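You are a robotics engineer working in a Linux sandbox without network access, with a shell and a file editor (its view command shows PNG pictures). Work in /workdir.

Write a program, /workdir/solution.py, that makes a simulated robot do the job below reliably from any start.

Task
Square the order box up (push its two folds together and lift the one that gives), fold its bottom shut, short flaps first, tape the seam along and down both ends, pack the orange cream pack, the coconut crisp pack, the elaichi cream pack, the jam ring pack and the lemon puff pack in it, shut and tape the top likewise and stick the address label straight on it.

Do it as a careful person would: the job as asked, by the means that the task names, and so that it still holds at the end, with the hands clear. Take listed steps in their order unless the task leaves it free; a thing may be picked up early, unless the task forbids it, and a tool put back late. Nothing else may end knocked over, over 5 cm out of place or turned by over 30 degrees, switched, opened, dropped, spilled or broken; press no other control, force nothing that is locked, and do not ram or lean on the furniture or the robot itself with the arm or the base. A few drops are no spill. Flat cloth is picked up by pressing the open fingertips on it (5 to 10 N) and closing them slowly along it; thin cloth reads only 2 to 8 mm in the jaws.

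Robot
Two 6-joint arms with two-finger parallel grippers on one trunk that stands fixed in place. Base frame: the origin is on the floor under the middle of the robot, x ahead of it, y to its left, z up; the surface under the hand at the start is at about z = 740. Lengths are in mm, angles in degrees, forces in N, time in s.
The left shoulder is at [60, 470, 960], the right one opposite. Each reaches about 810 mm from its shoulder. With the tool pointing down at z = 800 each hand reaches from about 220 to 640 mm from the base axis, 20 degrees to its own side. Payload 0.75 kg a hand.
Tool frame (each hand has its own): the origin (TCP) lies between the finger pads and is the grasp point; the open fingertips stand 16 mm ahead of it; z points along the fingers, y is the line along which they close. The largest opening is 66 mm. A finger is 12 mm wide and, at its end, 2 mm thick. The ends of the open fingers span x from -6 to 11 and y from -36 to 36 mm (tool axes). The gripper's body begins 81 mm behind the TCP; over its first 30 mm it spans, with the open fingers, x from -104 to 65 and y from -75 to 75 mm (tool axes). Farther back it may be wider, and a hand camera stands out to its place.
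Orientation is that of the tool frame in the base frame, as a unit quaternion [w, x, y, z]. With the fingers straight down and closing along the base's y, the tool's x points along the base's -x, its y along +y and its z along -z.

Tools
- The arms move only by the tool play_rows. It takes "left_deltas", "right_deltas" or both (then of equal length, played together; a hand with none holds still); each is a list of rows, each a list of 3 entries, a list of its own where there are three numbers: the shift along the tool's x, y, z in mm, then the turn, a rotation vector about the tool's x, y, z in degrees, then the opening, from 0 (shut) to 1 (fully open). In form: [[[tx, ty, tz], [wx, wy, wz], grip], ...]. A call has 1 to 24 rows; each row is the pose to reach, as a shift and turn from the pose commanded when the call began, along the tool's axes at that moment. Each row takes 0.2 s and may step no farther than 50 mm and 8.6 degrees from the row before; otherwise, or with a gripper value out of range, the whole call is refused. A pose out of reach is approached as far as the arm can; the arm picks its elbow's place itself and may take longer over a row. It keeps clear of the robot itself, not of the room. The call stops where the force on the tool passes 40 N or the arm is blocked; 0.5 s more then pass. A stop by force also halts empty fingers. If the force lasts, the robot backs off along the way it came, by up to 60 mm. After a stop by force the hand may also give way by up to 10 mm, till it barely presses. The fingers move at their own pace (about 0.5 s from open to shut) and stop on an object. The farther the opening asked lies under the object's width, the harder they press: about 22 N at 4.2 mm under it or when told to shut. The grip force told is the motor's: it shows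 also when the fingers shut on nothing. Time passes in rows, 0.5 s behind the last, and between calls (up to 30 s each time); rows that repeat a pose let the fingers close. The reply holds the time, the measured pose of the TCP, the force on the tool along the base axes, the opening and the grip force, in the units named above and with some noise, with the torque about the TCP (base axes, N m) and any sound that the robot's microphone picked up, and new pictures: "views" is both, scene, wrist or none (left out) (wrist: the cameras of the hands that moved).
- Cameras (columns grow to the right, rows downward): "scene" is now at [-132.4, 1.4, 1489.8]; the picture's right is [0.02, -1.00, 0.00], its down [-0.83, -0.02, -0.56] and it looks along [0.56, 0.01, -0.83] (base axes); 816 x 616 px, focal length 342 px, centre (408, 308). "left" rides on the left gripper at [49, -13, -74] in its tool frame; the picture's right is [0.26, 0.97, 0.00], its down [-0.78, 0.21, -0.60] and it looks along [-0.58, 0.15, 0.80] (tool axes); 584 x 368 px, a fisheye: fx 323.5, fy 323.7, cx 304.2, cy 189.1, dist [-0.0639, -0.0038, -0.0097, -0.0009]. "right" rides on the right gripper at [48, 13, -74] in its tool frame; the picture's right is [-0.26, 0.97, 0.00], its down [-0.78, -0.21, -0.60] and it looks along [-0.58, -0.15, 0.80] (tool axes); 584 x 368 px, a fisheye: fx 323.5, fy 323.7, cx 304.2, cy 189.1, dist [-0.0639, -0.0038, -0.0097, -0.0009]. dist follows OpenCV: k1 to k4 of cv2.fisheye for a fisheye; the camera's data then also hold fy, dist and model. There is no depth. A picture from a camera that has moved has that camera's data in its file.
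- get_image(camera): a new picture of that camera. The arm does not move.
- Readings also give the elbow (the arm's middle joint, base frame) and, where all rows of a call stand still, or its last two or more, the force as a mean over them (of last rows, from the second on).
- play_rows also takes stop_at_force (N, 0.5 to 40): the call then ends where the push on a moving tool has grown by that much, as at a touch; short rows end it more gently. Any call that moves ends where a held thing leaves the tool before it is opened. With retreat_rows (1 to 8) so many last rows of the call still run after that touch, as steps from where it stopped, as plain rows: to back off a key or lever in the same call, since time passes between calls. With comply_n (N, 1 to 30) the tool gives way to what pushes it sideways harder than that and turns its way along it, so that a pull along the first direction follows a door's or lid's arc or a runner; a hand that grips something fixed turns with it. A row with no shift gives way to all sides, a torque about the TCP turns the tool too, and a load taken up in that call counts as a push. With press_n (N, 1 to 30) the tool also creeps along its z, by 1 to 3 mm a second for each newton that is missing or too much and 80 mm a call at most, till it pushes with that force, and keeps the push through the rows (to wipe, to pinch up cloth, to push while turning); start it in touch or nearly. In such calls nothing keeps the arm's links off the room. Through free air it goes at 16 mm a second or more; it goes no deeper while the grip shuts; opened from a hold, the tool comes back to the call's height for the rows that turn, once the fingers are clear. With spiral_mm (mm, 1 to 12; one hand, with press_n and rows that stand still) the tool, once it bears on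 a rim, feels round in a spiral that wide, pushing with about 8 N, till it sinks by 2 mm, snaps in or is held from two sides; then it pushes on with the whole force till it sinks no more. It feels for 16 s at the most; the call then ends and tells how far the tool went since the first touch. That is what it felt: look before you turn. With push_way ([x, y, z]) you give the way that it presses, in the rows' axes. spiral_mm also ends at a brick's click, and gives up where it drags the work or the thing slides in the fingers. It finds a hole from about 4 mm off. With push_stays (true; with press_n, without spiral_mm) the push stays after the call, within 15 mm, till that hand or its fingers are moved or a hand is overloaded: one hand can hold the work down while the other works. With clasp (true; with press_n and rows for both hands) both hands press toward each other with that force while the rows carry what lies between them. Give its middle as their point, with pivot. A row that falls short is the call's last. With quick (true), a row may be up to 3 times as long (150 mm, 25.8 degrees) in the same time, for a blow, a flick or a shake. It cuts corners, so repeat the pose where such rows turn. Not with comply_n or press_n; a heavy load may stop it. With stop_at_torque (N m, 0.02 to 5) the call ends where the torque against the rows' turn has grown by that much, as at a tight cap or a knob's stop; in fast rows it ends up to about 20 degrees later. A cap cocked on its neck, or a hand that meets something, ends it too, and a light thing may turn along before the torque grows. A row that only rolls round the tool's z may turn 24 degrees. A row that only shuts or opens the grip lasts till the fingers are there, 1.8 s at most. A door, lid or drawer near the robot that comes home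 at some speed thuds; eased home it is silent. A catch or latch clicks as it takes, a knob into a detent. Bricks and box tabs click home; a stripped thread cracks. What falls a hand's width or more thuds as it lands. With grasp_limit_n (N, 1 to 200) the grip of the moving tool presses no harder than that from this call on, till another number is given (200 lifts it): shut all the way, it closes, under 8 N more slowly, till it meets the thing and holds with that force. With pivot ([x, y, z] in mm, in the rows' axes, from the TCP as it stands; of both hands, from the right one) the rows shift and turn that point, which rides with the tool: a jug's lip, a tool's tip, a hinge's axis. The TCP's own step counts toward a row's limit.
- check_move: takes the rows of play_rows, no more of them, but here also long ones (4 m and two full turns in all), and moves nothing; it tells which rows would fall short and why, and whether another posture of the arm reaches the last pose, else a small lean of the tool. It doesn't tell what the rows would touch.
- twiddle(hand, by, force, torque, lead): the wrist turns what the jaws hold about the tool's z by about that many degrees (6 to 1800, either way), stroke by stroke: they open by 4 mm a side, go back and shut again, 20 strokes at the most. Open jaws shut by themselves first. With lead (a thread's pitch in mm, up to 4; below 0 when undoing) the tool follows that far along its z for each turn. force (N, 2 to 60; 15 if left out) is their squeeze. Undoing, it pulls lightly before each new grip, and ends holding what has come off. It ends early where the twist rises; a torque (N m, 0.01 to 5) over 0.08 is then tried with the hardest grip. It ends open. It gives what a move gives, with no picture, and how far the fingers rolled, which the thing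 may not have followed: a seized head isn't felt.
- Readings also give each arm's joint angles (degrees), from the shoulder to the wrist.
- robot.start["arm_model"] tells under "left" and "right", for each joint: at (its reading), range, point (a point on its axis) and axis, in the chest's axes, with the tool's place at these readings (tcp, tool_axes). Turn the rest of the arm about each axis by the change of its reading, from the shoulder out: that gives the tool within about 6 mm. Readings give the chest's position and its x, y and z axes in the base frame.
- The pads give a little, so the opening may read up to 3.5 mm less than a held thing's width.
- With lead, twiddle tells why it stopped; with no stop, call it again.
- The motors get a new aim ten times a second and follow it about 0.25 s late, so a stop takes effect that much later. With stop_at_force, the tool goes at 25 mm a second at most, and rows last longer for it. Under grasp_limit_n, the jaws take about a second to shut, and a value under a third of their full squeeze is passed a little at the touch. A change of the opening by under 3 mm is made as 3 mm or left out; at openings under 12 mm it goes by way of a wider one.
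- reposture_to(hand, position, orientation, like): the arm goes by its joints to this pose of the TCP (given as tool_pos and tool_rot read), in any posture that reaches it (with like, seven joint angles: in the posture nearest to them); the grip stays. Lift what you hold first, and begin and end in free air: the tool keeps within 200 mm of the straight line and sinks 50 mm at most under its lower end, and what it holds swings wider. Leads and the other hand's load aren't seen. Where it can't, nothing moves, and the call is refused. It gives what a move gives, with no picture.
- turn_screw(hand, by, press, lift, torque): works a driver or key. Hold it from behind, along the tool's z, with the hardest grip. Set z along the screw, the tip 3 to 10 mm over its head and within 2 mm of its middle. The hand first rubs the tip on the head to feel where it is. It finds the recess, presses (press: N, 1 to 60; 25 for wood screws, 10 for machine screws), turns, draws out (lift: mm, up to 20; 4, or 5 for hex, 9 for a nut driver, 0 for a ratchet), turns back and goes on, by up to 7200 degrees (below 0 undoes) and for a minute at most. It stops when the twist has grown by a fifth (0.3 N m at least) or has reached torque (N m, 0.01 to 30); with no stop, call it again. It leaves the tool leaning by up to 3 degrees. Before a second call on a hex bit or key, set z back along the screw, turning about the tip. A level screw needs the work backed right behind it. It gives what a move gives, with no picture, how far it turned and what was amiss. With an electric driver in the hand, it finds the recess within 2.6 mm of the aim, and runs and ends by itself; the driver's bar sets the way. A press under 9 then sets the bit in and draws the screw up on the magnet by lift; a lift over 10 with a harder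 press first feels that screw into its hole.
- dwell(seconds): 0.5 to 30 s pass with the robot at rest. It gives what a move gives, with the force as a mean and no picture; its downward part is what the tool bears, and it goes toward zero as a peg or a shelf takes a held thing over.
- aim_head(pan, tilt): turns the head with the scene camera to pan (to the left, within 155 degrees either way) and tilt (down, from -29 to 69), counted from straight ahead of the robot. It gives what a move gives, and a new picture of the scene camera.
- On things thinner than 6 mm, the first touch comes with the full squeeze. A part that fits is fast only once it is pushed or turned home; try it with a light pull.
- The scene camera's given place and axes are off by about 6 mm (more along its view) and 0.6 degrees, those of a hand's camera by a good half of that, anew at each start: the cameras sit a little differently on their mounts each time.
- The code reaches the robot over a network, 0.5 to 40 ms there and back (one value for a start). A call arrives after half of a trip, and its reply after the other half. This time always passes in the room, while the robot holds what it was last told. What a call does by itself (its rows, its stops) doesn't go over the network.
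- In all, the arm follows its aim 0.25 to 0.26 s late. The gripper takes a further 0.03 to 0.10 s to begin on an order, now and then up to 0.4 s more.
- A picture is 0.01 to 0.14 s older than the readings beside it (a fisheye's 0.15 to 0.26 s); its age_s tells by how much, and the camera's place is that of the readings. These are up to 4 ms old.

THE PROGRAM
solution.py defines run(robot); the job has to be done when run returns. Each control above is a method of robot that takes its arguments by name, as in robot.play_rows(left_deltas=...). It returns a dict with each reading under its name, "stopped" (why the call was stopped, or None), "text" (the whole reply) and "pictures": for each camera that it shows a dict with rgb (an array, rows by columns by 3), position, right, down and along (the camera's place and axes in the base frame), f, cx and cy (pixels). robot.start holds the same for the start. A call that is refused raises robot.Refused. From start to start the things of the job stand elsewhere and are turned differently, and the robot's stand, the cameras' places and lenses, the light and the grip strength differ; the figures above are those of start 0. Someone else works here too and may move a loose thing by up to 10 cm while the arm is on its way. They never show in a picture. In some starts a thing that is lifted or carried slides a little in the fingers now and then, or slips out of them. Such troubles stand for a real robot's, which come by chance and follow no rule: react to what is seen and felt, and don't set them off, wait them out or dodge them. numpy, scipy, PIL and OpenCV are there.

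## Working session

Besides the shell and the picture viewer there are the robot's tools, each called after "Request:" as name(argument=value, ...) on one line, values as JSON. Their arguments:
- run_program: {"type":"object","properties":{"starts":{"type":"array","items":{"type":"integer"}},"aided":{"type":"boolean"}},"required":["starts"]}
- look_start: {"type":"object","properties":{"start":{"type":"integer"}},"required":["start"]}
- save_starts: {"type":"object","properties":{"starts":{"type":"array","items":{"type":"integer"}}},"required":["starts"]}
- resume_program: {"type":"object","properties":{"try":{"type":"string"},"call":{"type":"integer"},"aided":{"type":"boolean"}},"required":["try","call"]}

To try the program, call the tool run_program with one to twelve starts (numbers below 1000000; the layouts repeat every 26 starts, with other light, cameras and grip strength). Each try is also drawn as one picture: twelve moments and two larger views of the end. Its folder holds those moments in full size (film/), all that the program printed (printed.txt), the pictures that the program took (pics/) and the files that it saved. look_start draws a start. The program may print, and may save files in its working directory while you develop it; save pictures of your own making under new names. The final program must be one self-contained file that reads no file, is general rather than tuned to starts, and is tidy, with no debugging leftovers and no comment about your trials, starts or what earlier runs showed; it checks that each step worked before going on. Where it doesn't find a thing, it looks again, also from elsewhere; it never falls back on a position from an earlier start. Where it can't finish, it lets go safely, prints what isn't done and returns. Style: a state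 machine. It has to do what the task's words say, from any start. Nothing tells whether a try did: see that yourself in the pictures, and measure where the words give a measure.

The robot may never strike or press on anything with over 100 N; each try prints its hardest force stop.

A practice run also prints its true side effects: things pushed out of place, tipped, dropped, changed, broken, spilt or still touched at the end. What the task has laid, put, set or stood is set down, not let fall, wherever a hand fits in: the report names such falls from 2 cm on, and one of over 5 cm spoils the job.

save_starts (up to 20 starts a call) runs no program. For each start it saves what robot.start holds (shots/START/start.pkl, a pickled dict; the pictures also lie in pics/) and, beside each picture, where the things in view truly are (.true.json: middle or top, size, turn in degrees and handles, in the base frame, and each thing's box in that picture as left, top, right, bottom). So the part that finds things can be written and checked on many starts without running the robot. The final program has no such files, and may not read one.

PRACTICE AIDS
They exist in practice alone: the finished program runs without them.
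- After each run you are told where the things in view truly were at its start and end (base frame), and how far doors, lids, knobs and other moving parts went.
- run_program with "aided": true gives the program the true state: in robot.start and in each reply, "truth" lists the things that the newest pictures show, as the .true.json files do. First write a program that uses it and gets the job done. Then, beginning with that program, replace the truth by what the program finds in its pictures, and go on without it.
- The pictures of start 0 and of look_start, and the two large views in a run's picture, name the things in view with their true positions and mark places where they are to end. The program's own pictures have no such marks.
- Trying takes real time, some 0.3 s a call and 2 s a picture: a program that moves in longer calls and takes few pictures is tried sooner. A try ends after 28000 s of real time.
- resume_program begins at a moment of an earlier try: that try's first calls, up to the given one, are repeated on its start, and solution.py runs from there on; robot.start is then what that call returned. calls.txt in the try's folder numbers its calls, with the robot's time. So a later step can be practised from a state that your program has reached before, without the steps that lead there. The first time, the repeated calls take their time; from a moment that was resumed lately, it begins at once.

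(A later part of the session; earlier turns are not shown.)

```bash
cd /workdir; cat src/a_geom.py src/b_arms.py
```

```text
import cv2
import numpy as np
from scipy.optimize import least_squares
from scipy.spatial.distance import cdist
from scipy.spatial.transform import Rotation

X, Y, Z = np.eye(3)
TABLE = 740.0


class Trouble(Exception):
    """A step did not give the result that it should have."""


# ---------------------------------------------------------------- geometry

def vec(*values):
    return np.array(values, float)


def unit(v):
    return np.asarray(v, float) / np.linalg.norm(v)


def sind(a):
    return np.sin(np.radians(a))


def cosd(a):
    return np.cos(np.radians(a))


def wrap(a, period=360.0):
    return (a + period / 2) % period - period / 2


def heading(v):
    return np.degrees(np.arctan2(v[1], v[0]))


def turn(v):
    """Rotation matrix of a rotation vector in degrees."""
    return cv2.Rodrigues(np.radians(np.asarray(v, float)))[0]


def turn_of(R):
    return np.degrees(Rotation.from_matrix(R).as_rotvec())


def frame(z, y):
    """Tool axes from the way the fingers point and the line they close along."""
    z = unit(z)
    y = unit(y - z * (y @ z))
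    return np.column_stack([np.cross(y, z), y, z])


def from_quat(q):
    return Rotation.from_quat([q[1], q[2], q[3], q[0]]).as_matrix()


def to_quat(R):
    x, y, z, w = Rotation.from_matrix(R).as_quat().tolist()
    return [w, x, y, z]


# -------------------------------------------------------------- kinematics
# Joints: waist, shoulder, elbow, forearm roll, wrist pitch, wrist roll.

UPPER_ARM, FOREARM, HAND, ELBOW_CRANK = 305.9, 300.0, 200.0, 11.25
JOINT_LOW = vec(-175, -104, 2, -175, -105, -175)
JOINT_HIGH = vec(175, 70, 178, 175, 126, 175)


def chain(shoulder, q):
    """Tool position and axes, and a point and the axis of each joint."""
    waist = turn(Z * q[0])
    elbow = shoulder + waist @ vec(sind(q[1] + ELBOW_CRANK), 0, cosd(q[1] + ELBOW_CRANK)) * UPPER_ARM
    fore = waist @ turn(Y * (q[1] + q[2] - 90))
    wrist = elbow + FOREARM * fore[:, 0]
    rolled = fore @ turn(X * q[3])
    hand = rolled @ turn(Y * q[4]) @ turn(X * q[5])
    R = np.column_stack([-hand[:, 2], hand[:, 1], hand[:, 0]])
    points = np.array([shoulder, shoulder, elbow, wrist, wrist, wrist])
    axes = np.array([Z, waist[:, 1], waist[:, 1], fore[:, 0], rolled[:, 1], hand[:, 0]])
    return wrist + HAND * R[:, 2], R, points, axes


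def jacobian(shoulder, q, at):
    """Shift of a point (mm) and turn (degrees) for a degree of each joint."""
    _, _, points, axes = chain(shoulder, q)
    return np.vstack([np.radians(np.cross(axes, at - points)).T, axes.T])


def postures(shoulder, p, R):
    """Both wrist postures that give a tool pose; none if it is out of reach."""
    w = p - HAND * R[:, 2] - shoulder
    d = np.linalg.norm(w)
    if not 60 < d < UPPER_ARM + FOREARM - 0.5:
        return []
    lift = np.degrees(np.arccos((UPPER_ARM ** 2 + d * d - FOREARM ** 2) / (2 * UPPER_ARM * d)))
    bend = np.degrees(np.arccos((d * d - UPPER_ARM ** 2 - FOREARM ** 2) / (2 * UPPER_ARM * FOREARM)))
    arm = [heading(w), np.degrees(np.arctan2(np.hypot(w[0], w[1]), w[2])) - lift - ELBOW_CRANK, bend + ELBOW_CRANK]
    fore = turn(Z * arm[0]) @ turn(Y * (arm[1] + arm[2] - 90))
    M = fore.T @ np.column_stack([R[:, 2], R[:, 1], -R[:, 0]])
    a, b, c = np.degrees([np.arctan2(M[1, 0], -M[2, 0]), np.arccos(np.clip(M[0, 0], -1, 1)),
                          np.arctan2(M[0, 1], M[0, 2])])
    return [vec(*arm, a, b, c), vec(*arm, wrap(a + 180), -b, wrap(c + 180))]


def joint_room(q):
    """Degrees left to the nearest joint limit."""
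    return min((q - JOINT_LOW).min(), (JOINT_HIGH - q).min())


# ----------------------------------------------------------------- cameras

class View:
    """A picture with the pose and the lens of the camera that took it."""

    def __init__(self, picture):
        self.rgb = picture['rgb']
        self.p = np.array(picture['position'], float)
        u, _, vt = np.linalg.svd(np.column_stack([picture['right'], picture['down'], picture['along']]))
        self.R = u @ vt
        self.focal = vec(picture['f'], picture.get('fy', picture['f']))
        self.centre = vec(picture['cx'], picture['cy'])
        self.dist = picture.get('dist')

    def _stretch(self, angle):
        a2, k = angle * angle, self.dist
        return 1 + a2 * (k[0] + a2 * (k[1] + a2 * (k[2] + a2 * k[3])))

    def pixel(self, points):
        q = (np.asarray(points, float) - self.p) @ self.R
        if self.dist is None:
            return q[..., :2] / np.maximum(q[..., 2:], 1.0) * self.focal + self.centre
        r = np.hypot(q[..., 0], q[..., 1]) + 1e-9
        angle = np.arctan2(r, q[..., 2])
        scale = angle * self._stretch(np.minimum(angle, 1.15)) / r
        return q[..., :2] * scale[..., None] * self.focal + self.centre

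    def ray(self, pixels):
        m = (np.asarray(pixels, float) - self.centre) / self.focal
        if self.dist is None:
            q = np.concatenate([m, np.ones_like(m[..., :1])], -1)
        else:
            r = np.linalg.norm(m, axis=-1, keepdims=True) + 1e-9
            angle = r
            for _ in range(10):
                angle = r / self._stretch(np.minimum(angle, 1.15))
            q = np.concatenate([m / r * np.sin(angle), np.cos(angle)], -1)
        q = q @ self.R.T
        return q / np.linalg.norm(q, axis=-1, keepdims=True)

    def on_level(self, pixels, z):
        d = self.ray(pixels)
        return self.p + d * (z - self.p[2]) / d[..., 2:]


# -------------------------------------------------------------------- arms

TIP = 16.0                                              # fingertips ahead of the TCP
SAG = vec(0, 0.15, -0.10, 0, 0, 0)                      # motors rest this far off their aim ...
SAG_PER_NM = vec(0, 0.145, 0.155, 0.45, 0.30, 0.5)      # ... and this much more under load
GIVE_PER_NM = vec(0.8, 0.21, 0.25, 0.9, 0.45, 4.5)       # what they give to a push on the tool
DRAG = vec(0.08, 0.20, 0.14, 0.17, 0.25, 0.30)          # friction makes them trail by this ...
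DRAG_PER_NM = vec(0, 0.085, 0.105, 0.40, 0.05, 0.3)     # ... and by this much more under load


class Arm:
    """One arm. Poses are true ones: joint offsets, sag and friction are allowed for here."""

    def __init__(self, name, reading):
        self.name = name
        self.side = 1 if name == 'left' else -1
        self.signs = vec(-1, 1, 1, -1, 1, -1) if name == 'left' else np.ones(6)
        self.shoulder = np.array(reading['chest position']) + reading['arm_model'][name]['point'][1]
        self.offset = np.zeros(6)
        self.mount = (np.zeros(3), np.eye(3))
        self.way = np.zeros(6)
        self.load = (0.0, np.zeros(3))
        self.push = np.zeros(3)
        self.contact = TIP * Z
        self.carried = np.zeros((0, 3))
        self.underside = Z
        self.read(reading)
        self.grip = min(1.0, self.opening / 66)
        self.aim = (self.read_p, self.read_R)
        self.goal_q = self.q

    def read(self, reading):
        self.motors = np.array(reading[self.name + '_joint angles'])[[0, 1, 3, 4, 5, 6]] * self.signs
        self.read_p = np.array(reading[self.name + '_tool_pos'])
        self.read_R = from_quat(reading[self.name + '_tool_rot'])
        self.force = np.array(reading[self.name + '_wrist_force'])
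        self.opening = reading[self.name + '_opening']

    @property
    def q(self):
        return self.motors + self.offset

    @property
    def pose(self):
        """Where the tool is."""
        p, R = chain(self.shoulder, self.q)[:2]
        p0, R0 = chain(self.shoulder, self.motors)[:2]
        return self.read_p + p - p0, R @ R0.T @ self.read_R

    @property
    def goal(self):
        """Where the tool was last sent."""
        return chain(self.shoulder, self.goal_q)[:2]

    @property
    def lag(self):
        """How far the tool is held off its goal."""
        return self.pose[0] - self.goal[0]

    def solve(self, p, R, near=None):
        """The joint angles for a pose that lie nearest to the given ones."""
        near = self.goal_q if near is None else near
        found = postures(self.shoulder, p, R)
        if not found:
            raise Trouble(f'the {self.name} arm cannot reach {np.round(p)}')
        return min(found, key=lambda q: np.abs(q - near).sum())

    def torque(self, q):
        """What the weight of the arm and its load puts on each joint (N m)."""
        p, R, points, axes = chain(self.shoulder, q)
        shoulder, elbow, wrist = points[1:4]
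        weights = [((shoulder + elbow) / 2, 7.8, 2), (elbow + 0.35 * (wrist - elbow), 3.1, 3),
                   (elbow + 0.8 * (wrist - elbow), 3.9, 4), (wrist + 40 * R[:, 2], 1.2, 5),
                   (wrist + 100 * R[:, 2] - 10 * R[:, 0], 6.4, 6), (p + R @ self.load[1], self.load[0], 6)]
        torque = np.zeros(6)
        for at, newtons, joints in weights:
            torque[:joints] += newtons / 1000 * (np.cross(at - points, -Z) * axes).sum(1)[:joints]
        return torque

    def give(self, q):
        """How the joints yield (degrees) to a newton along each axis at the point of contact."""
        p, R, points, axes = chain(self.shoulder, q)
        return GIVE_PER_NM[:, None] * np.cross(axes, p + R @ self.contact - points) / 1000

    @property
    def felt(self):
        """The force with which the tool pushes, from how far the joints are held off their aim."""
        give, off = self.give(self.q), self.q - self.goal_q
        trust = 1 / vec(0.1, 0.2, 0.2, 0.3, 0.25, 0.5)
        return self.push - np.linalg.lstsq(give * trust[:, None], off * trust, rcond=None)[0]

    def command(self, q, way, push):
        """The pose to command so that the joints, moving this way, rest at q and push with this force."""
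        torque = self.torque(q)
        lead = (DRAG + DRAG_PER_NM * np.abs(torque)) * way - SAG - SAG_PER_NM * torque + self.give(q) @ push
        return chain(self.shoulder, q - self.offset + lead)[:2]

    def plan(self, path):
        """Rows (joints, way, commanded pose, grip, push) along a path of (position, axes, grip, push)."""
        q, way, rows = self.goal_q, self.way, []
        for p, R, grip, push in path:
            new = self.solve(p, R, q)
            if joint_room(new - self.offset) < 1 or np.abs(new - q).max() > 22:
                raise Trouble(f'the {self.name} arm has no posture for {np.round(p)}')
            q, way = new, np.clip(way + (new - q) / 0.15, -1, 1)
            rows.append((q, way, self.command(q, way, push), grip, push))
        return rows


class Body:
    """The robot: both arms and the cameras."""

    def __init__(self, robot):
        self.robot = robot
        self.left, self.right = self.arms = Arm('left', robot.start), Arm('right', robot.start)
        self.head_shift, self.head_turn = np.zeros(3), np.eye(3)
        self.blocks = {}

    def call(self, name, **arguments):
        try:
            reply = getattr(self.robot, name)(**arguments)
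        except self.robot.Refused as refusal:
            raise Trouble(f'{name} was refused: {refusal}') from None
        if 'left_tool_pos' in reply:
            for arm in self.arms:
                arm.read(reply)
        return reply

    def look(self, arm=None):
        """A picture from an arm's camera or, with none, from the head's."""
        name = arm.name if arm else 'scene'
        self.call('dwell', seconds=0.5)
        view = View(self.call('get_image', camera=name)['pictures'][name])
        view.arm = arm
        if arm is None:
            view.p, view.R = view.p + self.head_shift, self.head_turn @ view.R
        else:
            p, view.tool = arm.pose
            to_true = view.tool @ arm.read_R.T
            view.p = p + to_true @ (view.p - arm.read_p) + view.tool @ arm.mount[0]
            view.R = view.tool @ arm.mount[1] @ arm.read_R.T @ view.R
            view.q = arm.q
        return view

    def swing(self, arm, q, splits=3):
        """Takes an arm through free air to these joint angles, in halves if the whole way is refused."""
        way = np.clip(arm.way + (q - arm.q) / 0.15, -1, 1)
        p, R = arm.command(q, way, np.zeros(3))
        like = np.insert((q - arm.offset) * arm.signs, 2, 0.0)
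        try:
            reply = self.call('reposture_to', hand=arm.name, position=p.tolist(), orientation=to_quat(R),
                              like=like.tolist())
        except Trouble:
            if not splits:
                raise
            self.swing(arm, (arm.goal_q + q) / 2, splits - 1)
            return self.swing(arm, q, splits - 1)
        arm.goal_q, arm.way, arm.aim, arm.push = q, way, (p, R), np.zeros(3)
        if reply['stopped']:
            arm.goal_q, arm.aim = arm.q, (arm.read_p, arm.read_R)
            raise Trouble(f'the {arm.name} arm was stopped on its way')

    def move(self, routes, step=24.0, spin=6.0, wait=0, **options):
        """Moves arms in step along their lists of (position, axes, grip, push); None keeps a value.

        Returns why the move was stopped, or None."""
        paths = {arm: [(*arm.goal, arm.grip, arm.push)] for arm in routes}
        for i in range(max(map(len, routes.values()))):
            legs, count = {}, 1
            for arm, route in routes.items():
                old = paths[arm][-1]
                new = tuple(route[min(i, len(route) - 1)]) + (None,) * 3
                p, R, grip, push = (was if now is None else now for was, now in zip(old, new))
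                shift, twist, more = p - old[0], turn_of(old[1].T @ R), push - old[3]
                legs[arm] = (old, shift, twist, grip, more)
                count = max(count, np.linalg.norm(shift) / step + np.linalg.norm(more) / 3,
                            np.linalg.norm(twist) / spin + np.linalg.norm(more) / 10)
            count = int(np.ceil(count - 1e-6))
            for arm, (old, shift, twist, grip, more) in legs.items():
                paths[arm] += [(old[0] + shift * k / count, old[1] @ turn(twist * k / count), grip,
                                old[3] + more * k / count) for k in range(1, count + 1)]
        plans = {arm: arm.plan(path[1:] + path[-1:] * wait) for arm, path in paths.items()}
        for first in range(0, len(next(iter(plans.values()))), 24):
            stopped = self._play({arm: rows[first:first + 24] for arm, rows in plans.items()}, options)
            if stopped:
                return stopped
        return None

    def _play(self, plans, options):
        deltas = {arm.name + '_deltas': [[(arm.aim[1].T @ (p - arm.aim[0])).tolist(),
                                          turn_of(arm.aim[1].T @ R).tolist(), float(grip)]
                                         for _, _, (p, R), grip, _ in rows] for arm, rows in plans.items()}
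        reply = self.call('play_rows', **deltas, **options)
        stopped = reply['stopped']
        for arm, rows in plans.items():
            if stopped:
                _, arm.way, _, arm.grip, _ = min(rows, key=lambda row: np.abs(row[0] - arm.q).sum())
                arm.goal_q, arm.aim, arm.push = arm.q, (arm.read_p, arm.read_R), np.zeros(3)
            else:
                arm.goal_q, arm.way, arm.aim, arm.grip, arm.push = rows[-1]
        for arm in plans:
            if any(key.startswith(arm.name + ' hand out of reach') for key in reply):
                arm.goal_q, arm.aim = arm.q, arm.command(arm.q, arm.way, arm.push)
                raise Trouble(f'the {arm.name} arm fell short of its path')
        return stopped

    def go(self, arm, *route, **options):
        return self.move({arm: route}, **options)
```

```bash
cd /workdir; cat src/c_calib.py src/d_paths.py; cat tap.py dry.py
```

```text
# ------------------------------------------------------------- calibration

LABEL_LEVEL = TABLE + 75
REST = {'left': vec(14, -29, 110, 0, 99, 14), 'right': vec(-14, -29, 110, 0, 99, -14)}
SURVEY = {'left': [(-30, -22, 123, -6, 63, -62), (-57, -10, 104, 20, 69, -150), (-43, 35, 35, 11, 64, -135),
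                   (-44, 38, 70, 17, 112, -45), (-18, 4, 132, 140, 27, -24), (-66, 19, 115, 68, 68, 120),
                   (-37, 18, 70, 14, 60, 89), (2, 8, 120, -72, 57, 30)],
          'right': [(21, -24, 126, 35, 44, 23), (18, 10, 117, 79, 33, -17), (36, 52, 60, 92, 38, -20),
                    (50, 58, 25, -16, 77, 20), (74, 60, 37, -72, 102, -25), (72, 21, 92, -28, 36, -3),
                    (18, 7, 87, -6, 42, -150), (7, 29, 72, 51, 89, 19)]}


def finger_mask(views):
    """True where the pictures of one hand show the room and not its own fingers."""
    bright = np.percentile([view.rgb.max(2) for view in views], 70, axis=0)
    return cv2.erode((bright > 0.5 * np.median(bright[:120, 200:400])).astype(np.uint8), np.ones((9, 9))) > 0


def match_features(views, masks):
    """Each view's key points, and the pairs of them that look alike in two views."""
    sift = cv2.SIFT_create(1500, contrastThreshold=0.012)
    pixels, looks, pairs = [], [], {}
    for view, mask in zip(views, masks):
        keys, look = sift.detectAndCompute(cv2.cvtColor(view.rgb, cv2.COLOR_RGB2GRAY), mask)
        if look is None or len(keys) < 10:
            raise Trouble('a camera shows nothing')
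        pixels.append(np.array([key.pt for key in keys]) - 0.25)
        looks.append(np.sqrt(look / look.sum(1, keepdims=True)))
    for i in range(len(views)):
        for j in range(i):
            likeness = looks[i] @ looks[j].T
            rows, best = np.arange(len(likeness)), likeness.argmax(1)
            first = likeness[rows, best]
            mutual = likeness.max(0)[best] == first
            likeness[rows, best] = 0
            good = mutual & (1 - first < 0.6 * (1 - likeness.max(1)))
            pairs[i, j] = np.column_stack([rows[good], best[good]])
    return pixels, pairs


def triangulate(origins, rays):
    across = np.eye(3) - rays[:, :, None] * rays[:, None, :]
    return np.linalg.solve(across.sum(0) + 1e-9 * np.eye(3), np.einsum('nij,nj->i', across, origins))


def landmarks(views, pixels, pairs, gate):
    """Points seen in several views whose rays meet within the gate (degrees), and their sightings."""
    rays = [view.ray(p) for view, p in zip(views, pixels)]
    groups = {}
    for (i, j), found in pairs.items():
        normal = np.cross(views[j].p - views[i].p, rays[i][found[:, 0]])
        miss = np.abs((normal * rays[j][found[:, 1]]).sum(1)) / np.linalg.norm(normal, axis=1)
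        for a, b in found[miss < sind(gate)].tolist():
            one, other = groups.get((i, a), {i: a}), groups.get((j, b), {j: b})
            if not one.keys() & other.keys():
                joined = {**one, **other}
                groups.update({key: joined for key in joined.items()})
    points, sightings = [], []
    for group in {id(group): group for group in groups.values()}.values():
        origins = np.array([views[i].p for i in group])
        ways = np.array([rays[i][k] for i, k in group.items()])
        if len(group) < (3 if gate > 1 else 2) or np.ptp(ways, axis=0).max() < 0.12:
            continue
        point = triangulate(origins, ways)
        cosine = ((point - origins) * ways).sum(1) / np.linalg.norm(point - origins, axis=1)
        if cosine.min() > cosd(gate) and TABLE - 30 < point[2] < TABLE + 350 and 150 < point[0] < 1100:
            sightings += [(i, len(points), *pixels[i][k]) for i, k in group.items()]
            points.append(point)
    return np.array(points), np.array(sightings)


def adjust(views, shifts, prior, points, sightings, on_label):
    """Bundle adjustment; moves the views and returns their summed shifts and each sighting's miss."""
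    seen_by, which = sightings[:, :2].astype(int).T
    count = len(views)
    for _ in range(8):
        miss, by_point = np.zeros((len(which), 2)), np.zeros((len(which), 2, 3))
        for i, view in enumerate(views):
            own = seen_by == i
            at = view.pixel(points[which[own]])
            miss[own] = at - sightings[own, 2:]
            by_point[own] = np.stack([view.pixel(points[which[own]] + 0.01 * e) - at for e in np.eye(3)], 2) * 100
        lever = points[which] - np.array([view.p for view in views])[seen_by]
        by_view = np.concatenate([-by_point, np.radians(np.cross(by_point, lever[:, None]))], 2)
        size = np.linalg.norm(miss, axis=1)
        weight = 2 / (1 + (size / max(0.5, 1.5 * np.median(size))) ** 2)
        view_rows = np.zeros((len(which), 2, count, 6))
        view_rows[np.arange(len(which)), :, seen_by] = by_view
        view_rows = view_rows.reshape(len(which), 2, -1)
        full = np.concatenate([by_point, view_rows, miss[..., None]], 2) * np.sqrt(weight)[:, None, None]
        blocks = np.zeros((len(points), 3, full.shape[2]))
        np.add.at(blocks, which, np.einsum('nai,naj->nij', full[..., :3], full))
        blocks[on_label, 2, 2] += 0.3
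        blocks[on_label, 2, -1] += 0.3 * np.clip(points[on_label, 2] - LABEL_LEVEL, -5, 5)
        solved = np.linalg.solve(blocks[..., :3] + 1e-4 * np.eye(3), blocks[..., 3:])
        flat = full[..., 3:].reshape(2 * len(which), -1)
        normal = flat.T @ flat - blocks[..., 3:].reshape(-1, 6 * count + 1).T @ solved.reshape(-1, 6 * count + 1)
        change = -np.linalg.solve(normal[:-1, :-1] + prior, normal[:-1, -1] + prior @ shifts)
        points = points - solved @ np.append(change, 1)
        shifts = shifts + change
        for view, step in zip(views, change.reshape(-1, 6)):
            view.p, view.R = view.p + step[:3], turn(step[3:]) @ view.R
    return shifts, size


def calibrate(body, views, label):
    """Finds the joint offsets and how the cameras sit from overlapping pictures of the table."""
    for arm in body.arms:
        arm.clear = finger_mask([view for view in views if view.arm is arm])
    spread = np.concatenate([vec(1, 1, 1, 2.5, 1.5, 1.5, 2.5, 2.5, 2.5, 0.35, 0.35, 0.35)] * 2
                            + [vec(6, 6, 8, 0.6, 0.6, 0.6)]) ** 2
    model, loose = np.zeros((6 * len(views), 30)), np.eye(6 * len(views)) * 1e-3
    for i, view in enumerate(views):
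        rows = slice(6 * i, 6 * i + 6)
        if view.arm is None:
            model[rows, 24:] = np.eye(6)
        else:
            first = 12 * body.arms.index(view.arm)
            joints = jacobian(view.arm.shoulder, view.q, view.p)
            model[rows, first:first + 12] = np.hstack([joints, np.kron(np.eye(2), view.tool)])
            loose[rows, rows] += joints * vec(0.03, 0.03, 0.03, 0.05, 0.05, 0.05) ** 2 @ joints.T
    prior = np.linalg.inv(model * spread @ model.T + loose)
    pixels, pairs = match_features(views, [view.arm and view.arm.clear.astype(np.uint8) for view in views])
    shifts = np.zeros(6 * len(views))
    for gate in (5.0, 1.5, 0.5, 0.4):
        points, sightings = landmarks(views, pixels, pairs, gate)
        if len(points) < 40:
            raise Trouble('too few landmarks to calibrate on')
        on_label = (np.abs(points - label) < (45, 30, 8)).all(1) & (gate < 1)
        shifts, miss = adjust(views, shifts, prior, points, sightings, on_label)
    found = spread * (model.T @ prior @ shifts)
    for arm, own in zip(body.arms, found[:24].reshape(2, 12)):
        arm.offset, arm.goal_q = arm.offset + own[:6], arm.goal_q + own[:6]
        arm.mount = (arm.mount[0] + own[6:9], turn(own[9:]) @ arm.mount[1])
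    body.head_shift, body.head_turn = body.head_shift + found[24:27], turn(found[27:]) @ body.head_turn
    return np.bincount(sightings[miss < 1.5, 0].astype(int), minlength=len(views))


# ------------------------------------------------------- ways through free air

class Block:
    """A box-shaped piece of the room that the arms keep out of."""

    def __init__(self, centre, size, axes=np.eye(3)):
        self.centre, self.half, self.axes = np.asarray(centre, float), np.asarray(size, float) / 2, axes

    def distance(self, points):
        over = np.abs((points - self.centre) @ self.axes) - self.half
        return np.linalg.norm(np.maximum(over, 0), axis=-1) + np.minimum(over.max(-1), 0)


FURNITURE = [Block((600, 0, TABLE - 200), (2000, 2000, 400)), Block((-330, 0, 433), (1000, 1400, 800)),
             Block((-170, 0, 1200), (200, 200, 800))]


def lattice(xs, ys, zs):
    return np.stack(np.meshgrid(xs, ys, zs), -1).reshape(-1, 3).astype(float)


PALM = np.vstack([lattice((-22, 22), np.linspace(-76, 76, 7), (-97, -71)), lattice((40, 62), (-24, 24), (-90, -70)),
                  lattice((-42, 20), (-35, 0, 35), (-120, -150, -175, -200)),
                  *(lattice([x], (-23, 23), [z]) for x, z in ((-100, -92), (-117, -117), (-80, -135), (-70, -100)))])
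FINGER = vec((-4, 1, 17), (8, 1, 17), (-11, 10, 0), (11, 10, 0), (-19, 20, -25), (16, 20, -25), (-27, 25, -48),
             (27, 25, -48), (-19, 5, -25), (16, 5, -25))


def outline(arm, q):
    """Balls (centres and radii) that cover an arm and what it carries."""
    p, R, joints, _ = chain(arm.shoulder, q)
    finger = FINGER + Y * arm.grip * 33
    hand = p + np.vstack([PALM, finger, finger * (1, -1, 1), arm.carried]) @ R.T
    links = np.vstack([np.linspace(joints[1], joints[2], 7), np.linspace(joints[2], joints[3], 9)])
    return np.vstack([hand, links]), np.repeat((0.0, 40.0), (len(hand), len(links)))


def clearance(body, arm, q):
    """How far an arm at these joint angles stays from the room and from the other arm."""
    points, radii = outline(arm, q)
    other = body.left if arm is body.right else body.right
    others, other_radii = outline(other, other.goal_q)
    room = min((block.distance(points) - radii).min() for block in FURNITURE + list(body.blocks.values()))
    return min(room, (cdist(points, others) - radii[:, None] - other_radii).min() - 10)


def leg_is_free(body, arm, one, other, margins):
    """Whether a straight way of the joints keeps its distance and spares what is carried."""
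    count = int(np.abs((other - one) * (3, 3, 2, 1, 1, 0.6)).sum() / 7) + 2
    for k in sorted(np.linspace(0, 1, count), key=lambda k: abs(k - 0.5)):
        q = one + (other - one) * k
        margin = min(30, margins[0] + k * count * 5, margins[1] + (1 - k) * count * 5)
        if clearance(body, arm, q) < margin or (chain(arm.shoulder, q)[1] @ arm.underside)[2] > 0.55:
            return False
    return True


def find_way(body, arm, goal):
    """Joint angles to pass through on a free way to the goal: two trees grow towards each other."""
    random = np.random.default_rng(0)
    trees = [[([q], min(30, clearance(body, arm, q) - 3))] for q in (arm.goal_q, goal)]

    def joins(one, other):
        return leg_is_free(body, arm, one[0][-1], other[0][-1], (one[1], other[1]))

    def nearest(tree, q):
        return sorted(tree, key=lambda node: np.abs(node[0][-1] - q).sum() + 60 * len(node[0]))

    if joins(trees[0][0], trees[1][0]):
        return [goal]
    for attempt in range(600):
        own, other = trees[attempt % 2], trees[1 - attempt % 2]
        mix = random.uniform(0, 1, 2)
        q = own[0][0][0] + (other[0][0][0] - own[0][0][0]) * mix[0]
        q[:3] += (REST[arm.name][:3] - q[:3]) * mix[1]
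        q = q + random.normal(0, 1, 6) * (10, 10, 10, 20, 20, 20) * min(2, attempt / 30)
        if joint_room(q) < 8 or abs(q[4]) < 12 or clearance(body, arm, q) < 35:
            continue
        parent = next((node for node in nearest(own, q)[:2] if joins(node, ([q], 30))), None)
        if parent:
            own.append((parent[0] + [q], 30))
            for node in nearest(other, q)[:3]:
                if joins(own[-1], node):
                    way = own[-1][0] + node[0][::-1]
                    return (way[::-1] if attempt % 2 else way)[1:]
    raise Trouble(f'the {arm.name} arm finds no free way')


def travel(body, arm, goal):
    """Takes an arm to these joint angles without touching anything."""
    for end in find_way(body, arm, goal):
        start = arm.goal_q
        count = int(np.abs((end - start) / (40, 30, 30, 50, 40, 70)).max()) + 1
        for q in np.linspace(start, end, count + 1)[1:]:
            body.swing(arm, q)


def posture_for(arm, route, margin=4):
    """Joint angles for the first pose of a route from which the arm can follow all of it with most room."""
    rated = []
    for first in postures(arm.shoulder, *route[0][:2]):
        q, room = first, joint_room(first)
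        for (p0, R0, *_), (p1, R1, *_) in zip(route, route[1:]):
            twist = turn_of(R0.T @ R1)
            count = int(max(np.linalg.norm(p1 - p0) / 30, np.linalg.norm(twist) / 6)) + 1
            for k in np.linspace(0, 1, count + 1)[1:]:
                found = postures(arm.shoulder, p0 + (p1 - p0) * k, R0 @ turn(twist * k))
                new = min(found, key=lambda near: np.abs(near - q).sum(), default=q + 90)
                room = min(room, joint_room(new), abs(new[4]) - 4, 2 * (22 - np.abs(new - q).max()))
                q = new
        if room > margin:
            rated.append((min(room, 20) - np.abs(first - arm.goal_q).sum() / 100, first))
    if not rated:
        raise Trouble(f'the {arm.name} arm has no posture for {np.round(route[0][0])}')
    return max(rated, key=lambda item: item[0])[1]
"""development tap around the robot: log, pictures, truth, snapshots"""
import os,sys,pickle,builtins,time
os.environ.setdefault('OMP_NUM_THREADS','1')
from lib import *
np.set_printoptions(precision=1,suppress=True,linewidth=220)
_out=[None]
def say(*a):
    builtins.print(*a,file=_out[0] or sys.stdout,flush=True)
class Tap:
    def __init__(s,robot,n=0):
        _out[0]=open('out.txt','w'); s.robot=robot; s.Refused=robot.Refused; s.start=robot.start; s.n=n; s.truth={}; s.now={}; s.log=open('log.pkl','wb'); s.take('start',{},robot.start)
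    def take(s,name,k,r):
        if r.get('truth'): s.now={t['name'].replace('order box ',''):t for t in r['truth']}; s.truth.update(s.now)
        for c,d in (r.get('pictures') or {}).items():
            os.makedirs('p',exist_ok=True); cv2.imwrite(f'p/{s.n:03d}_{c}.png',d['rgb'][...,::-1])
        s.reply=r
        rr={a:b for a,b in r.items() if a not in('pictures','text')}; rr['pictures']={c:{a:b for a,b in d.items() if a!='rgb'} for c,d in (r.get('pictures') or {}).items()}
        pickle.dump(dict(n=s.n,name=name,k=k,r=rr),s.log); s.log.flush()
    def __getattr__(s,name):
        def f(**k):
            try: r=getattr(s.robot,name)(**k)
            except s.Refused as e: say('REFUSED',name,e,I(k.get('like',[]))); raise
            s.n+=1; s.take(name,k,r); return r
        return f
def readlog(run):
    f=open(f'/workdir/runs/{run}/log.pkl','rb'); L=[]
    while True:
        try: L.append(pickle.load(f))
        except EOFError: return L
SHOWQ=[False]
def I(v): return '('+' '.join(str(int(round(x))) for x in v)+')'
def armstr(a):
    p,R=a.pose; return f'{a.name[0].upper()}{I(p)} lag{I(a.lag)} push{I(a.felt)} F{I(a.force)} o{a.opening:.0f}'+(f' q{I(a.q)}' if SHOWQ[0] else '')
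def extra(r):
    return {k:v for k,v in r.items() if k not in('text','pictures','truth','time','stopped','taken','arm_model') and not k.startswith(('left_','right_','chest','head')) and 'joints allow' not in k and 'stops so' not in k} or ''
VERB=[True]
def auto(body):
    t=body.robot; body.robot=None; os.makedirs('snap',exist_ok=True); f=f'snap/{t.n}.pkl'; pickle.dump(body,open(f,'wb')); body.robot=t
def _wrap():
    play,swing,look=Body._play,Body.swing,Body.look
    def _play(s,plans,options):
        st=play(s,plans,options)
        if VERB[0] or st: say(s.robot.n,' | '.join(armstr(a) for a in plans),(st or '')[:90],extra(s.robot.reply))
        auto(s); return st
    def _swing(s,arm,q,*a):
        try: swing(s,arm,q,*a); auto(s)
        finally:
            if VERB[0]: say(s.robot.n,'swing',armstr(arm),(s.robot.reply['stopped'] or '')[:90],extra(s.robot.reply))
    def _look(s,arm=None):
        v=look(s,arm); v.n=s.robot.n; d={k:x for k,x in v.__dict__.items() if k not in('rgb','arm')}; d['name']=arm.name if arm else 'scene'; d['truth']=s.robot.now
        pickle.dump(d,open(f'p/{v.n:03d}_{d["name"]}.pkl','wb'))
        if VERB[0]: say(v.n,'look',d['name'])
        auto(s); return v
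    Body._play,Body.swing,Body.look=_play,_swing,_look
_wrap()
def loadview(f):
    f=f[:-4] if f[-4]=='.' else f
    v=View.__new__(View); v.__dict__.update(pickle.load(open(f+'.pkl','rb'))); v.rgb=cv2.imread(f+'.png')[...,::-1].copy(); v.arm=None; return v
def snap(obj,body,tag=''):
    """save state at the current call number"""
    t=body.robot; body.robot=None; os.makedirs('snap',exist_ok=True); pickle.dump(obj,open(f'snap/{t.n}.pkl','wb')); body.robot=t; say('--- SNAP',t.n,tag)
def restore(robot,run,n):
    obj=pickle.load(open(f'/workdir/runs/{run}/snap/{n}.pkl','rb')); body=obj if isinstance(obj,Body) else obj.body; body.robot=Tap(robot,n)
    for a in body.arms:
        a.__dict__.setdefault('push',np.zeros(3)); a.__dict__.setdefault('underside',Z); a.__dict__.setdefault('contact',TIP*Z); a.__dict__.setdefault('carried',np.zeros((0,3)))
    body.__dict__.setdefault('blocks',{})
    if robot.__class__.__name__=='Fake': robot.arms={a.name:a for a in body.arms}
    return obj
def angles(b):
    T=b.robot.now
    say('   ANG',' '.join(f"{''.join(w[0] for w in n.split())}={t['now']:.3g}" for n,t in sorted(T.items()) if 'now' in t),'| box',*[T.get('order box',{}).get(k) for k in('centre','yaw','tilt')])
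def tell(b,*names):
    for n,t in b.robot.now.items():
        if any(k in n for k in names): say('   T',n,{k:v for k,v in t.items() if k not in('name','box','moves','shut_open')})
def save(f,im): cv2.imwrite(f,np.ascontiguousarray(im[...,::-1]))
def tip(p,R,g=None,f=None): return (p-TIP*R[:,2],R,g,f)
def lookpose(arm,target,direction,dist,up=Z):
    s=-arm.side; cam=vec(48.5,13*s,-74); al=unit([-0.58,-0.15*s,0.8]); dn=unit([-0.78,-0.21*s,-0.6])
    R=frame(direction,up)@frame(al,dn).T
    return np.array(target)-unit(direction)*dist-R@cam,R
def best(arm,p,R):
    qs=[q for q in postures(arm.shoulder,p,R) if joint_room(q)>4]
    if not qs: raise Trouble(f'no posture {p}')
    return max(qs,key=lambda q:q[4])
def ortho(v,o,ex,ey,xr,yr,s=2.0,grid=20):
    xs=np.arange(xr[0],xr[1],1/s); ys=np.arange(yr[0],yr[1],1/s)
    u=v.pixel(o+xs[None,:,None]*ex+ys[:,None,None]*ey).astype(np.float32); im=cv2.remap(v.rgb,u[...,0],u[...,1],cv2.INTER_CUBIC)
    if grid:
        gx=range(int(np.ceil(xr[0]/grid))*grid,int(xr[1]),grid); gy=range(int(np.ceil(yr[0]/grid))*grid,int(yr[1]),grid)
        for x in gx:
            for y in gy: cv2.circle(im,(int((x-xr[0])*s),int((y-yr[0])*s)),1,(0,255,255),-1)
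            if x%(2*grid)==0: cv2.putText(im,str(x),(int((x-xr[0])*s)-8,10),0,0.35,(0,255,255),1)
        for y in gy:
            if y%(2*grid)==0: cv2.putText(im,str(y),(0,int((y-yr[0])*s)+4),0,0.35,(0,255,255),1)
    return im
FRONT=[1]
def true_box(b,T=None):
    """centre and axes (length, width, height) of the squared box from the truth"""
    T=T or b.robot.now; P=[];Q=[]
    S={'front':vec(0,-1,0),'back':vec(0,1,0),'left':vec(1,0,0),'right':vec(-1,0,0)}
    for n,t in T.items():
        w=n.split(); c=t.get('centre') or t.get('middle')
        if n=='order box': w=['front','wall']
        if w[0] not in S or c is None: continue
        s=S[w[0]]; long=s[1]!=0; p=s*(92 if long else 132)
        if w[-1]=='flap':
            a=t['now']; u=Z*(1 if w[1]=='top' else -1); p=s*(90 if long else 130)+u*(53 if long else 49)+46*(u*cosd(a)-s*sind(a))+2*(s*cosd(a)+u*sind(a))
        P.append(p); Q.append(c)
        if n=='order box' and len([m for m in T if 'wall' in m or 'flap' in m])<4 and abs(c[2]-795)<20 and t['tilt']<5:
            u=turn(Z*t['yaw'])[:,0]*FRONT[0]; P+=[p+X*100,p-X*100,p+Z*50]; Q+=[np.array(c)+u*100,np.array(c)-u*100,np.array(c)+Z*50]
    P=np.array(P); Q=np.array(Q,float); u,_,vt=np.linalg.svd((Q-Q.mean(0)).T@(P-P.mean(0))); R=u@np.diag([1,1,np.linalg.det(u@vt)])@vt
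    p=Q.mean(0)-R@P.mean(0); return p,R,np.abs(P@R.T+p-Q).max()
def boxstr(b):
    T=b.robot.now
    try: p,R,e=true_box(b); s=f'box{I(p)} l{heading(R[:,0]):.0f}/{np.degrees(np.arcsin(R[2,0])):.0f} w/{np.degrees(np.arcsin(R[2,1])):.0f} h/{np.degrees(np.arcsin(R[2,2])):.0f} e{e:.0f}'
    except Exception as x: s='box?'
    return s+' '+' '.join(f"{''.join(w[0] for w in n.split())}={t['now']:.0f}" for n,t in sorted(T.items()) if 'now' in t and (abs(t['now'])>1.5) and n!='back wall')
def show(b,t='',*arms): say(b.robot.n,t,*[armstr(a) for a in arms],boxstr(b))
"""dry run of solution.py on a purely kinematic stand-in: python dry.py run call"""
import sys,os,runpy,copy; sys.path.insert(0,'/workdir')
from tap import *
import tap
from scipy.spatial import cKDTree
def _box(x,y,z,n=5): return np.array([(a,b,c) for a in np.linspace(*x,n) for b in np.linspace(*y,n+3) for c in np.linspace(*z,3)])
def hand_points(o):
    P=[_box((-22,22),(-76,76),(-97,-71)),_box((40,62),(-24,24),(-90,-70)),_box((-42,20),(-35,35),(-200,-97)),_box((-42,20),(-35,35),(-170,-120))]
    P.append(np.array([(x,y,z) for x,z in((-100,-92),(-117,-117),(-80,-135),(-70,-105),(-50,-120)) for y in(-23,0,23)]))
    for z in np.linspace(17,-70,12):
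        x0,x1=np.interp(-z,(-17,48),(-4,-27)),np.interp(-z,(-17,25,48),(8,16,27)); y1=o/2+min(25,2+(17-z)*.47)
        P.append(np.array([(x,s*y,z) for x in np.linspace(x0,x1,3) for s in(1,-1) for y in(o/2+(17-z)*.12,y1)]))
    return np.vstack(P)
def line():
    import traceback; return [t.lineno for t in traceback.extract_stack() if 'solution' in t.filename or 'steps' in t.filename]
class Fake:
    def check(s):
        P={}
        for n,a in s.arms.items():
            p,R,J,_=chain(a.shoulder,s.q[n]+a.offset); P[n]=p+np.vstack([hand_points(s.r[n+'_opening']),getattr(a,'carried',np.zeros((0,3)))])@R.T
            arm=np.linspace(J[2],J[3],12); P[n]=np.vstack([P[n]]+[arm+d*30 for d in(X,-X,Y,-Y,Z,-Z)])
        A=np.vstack(list(P.values()))
        for k,v in(('hands',cKDTree(P['left']).query(P['right'])[0].min()),('table',A[:,2].min()-740),('stand',np.maximum(A[:,0]-170,A[:,2]-833).min()),('pitch',min(abs(q[4]) for q in s.q.values())),('room',min(joint_room(q) for q in s.q.values()))):
            if v<s.low.get(k,(1e9,))[0]: s.low[k]=(round(float(v)),line(),[I(chain(a.shoulder,s.q[n]+a.offset)[0]) for n,a in s.arms.items()] if k=='hands' else '')
    low={}
    class Refused(Exception): pass
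    def __init__(s,run,n):
        log=[e for e in readlog(run) if e['n']<=n]; s.r={}; T={}
        for e in log:
            s.r.update({k:v for k,v in e['r'].items() if k!='pictures'})
            T={t['name']:t for t in e['r'].get('truth') or []} or T
        s.r['truth']=list(T.values()); s.r['stopped']=None; s.start=dict(s.r); s.t=0
        b=pickle.load(open(f'/workdir/runs/{run}/snap/{n}.pkl','rb')); b=b if isinstance(b,Body) else b.body
        s.arms={a.name:a for a in b.arms}; s.aim={a.name:a.aim for a in b.arms}; s.q={a.name:a.motors for a in b.arms}; s.room=99
    def put(s,name,p,R,near):
        a=s.arms[name]; q=min(postures(a.shoulder,p,R),key=lambda q:np.abs(q-near).sum()); s.q[name]=q; s.room=min(s.room,joint_room(q))
        q=q+SAG+SAG_PER_NM*a.torque(q); p,R=chain(a.shoulder,q)[:2]
        s.r[name+'_joint angles']=np.insert(q*a.signs,2,0).tolist(); s.r[name+'_tool_pos']=p.tolist(); s.r[name+'_tool_rot']=to_quat(R)
    def play_rows(s,**k):
        Q={}
        for name in s.arms:
            rows=k.get(name+'_deltas')
            if not rows: continue
            p0,R0=s.aim[name]; last=(p0,R0); n=len(rows)
            for t,w,g in rows:
                p,R=p0+R0@t,R0@turn(w); d=turn_of(last[1].T@R)
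                if np.linalg.norm(p-last[0])>50 or np.linalg.norm(d)>8.6: raise s.Refused(f'step {np.linalg.norm(p-last[0]):.0f} mm {np.linalg.norm(d):.1f} deg')
                last=(p,R); s.put(name,p,R,s.q[name]); Q.setdefault(name,[]).append((s.q[name],66*g))
            s.aim[name]=last; s.r[name+'_opening']=66*g
        for i in range(n):
            for name in Q: s.q[name],s.r[name+'_opening']=Q[name][i]
            s.check()
        s.t+=n*.2+.5; return dict(s.r)
    def reposture_to(s,hand,position,orientation,like):
        s.aim[hand]=(np.array(position),from_quat(orientation)); s.put(hand,*s.aim[hand],np.array(like)[[0,1,3,4,5,6]]*s.arms[hand].signs); s.t+=3; s.check(); return dict(s.r)
    def dwell(s,seconds): s.t+=seconds; return dict(s.r)
    def aim_head(s,**k): return dict(s.r)
    def get_image(s,camera):
        return dict(s.r,pictures={camera:dict(rgb=np.zeros((368,584,3),np.uint8),position=[0,0,1500],right=[0,-1,0],down=[-1,0,0],along=[0,0,-1],f=330,cx=292,cy=184)})
f=Fake(sys.argv[1],int(sys.argv[2])); os.makedirs('/workdir/tmp/dry',exist_ok=True); os.chdir('/workdir/tmp/dry')
try: runpy.run_path('/workdir/solution.py')['run'](f); print(f'dry ok, {f.t:.0f} s, ',f.low)
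except Exception as e:
    import traceback; print('DRY FAILED',repr(e),[t.lineno for t in traceback.extract_tb(e.__traceback__) if 'solution' in t.filename or 'steps' in t.filename])
```

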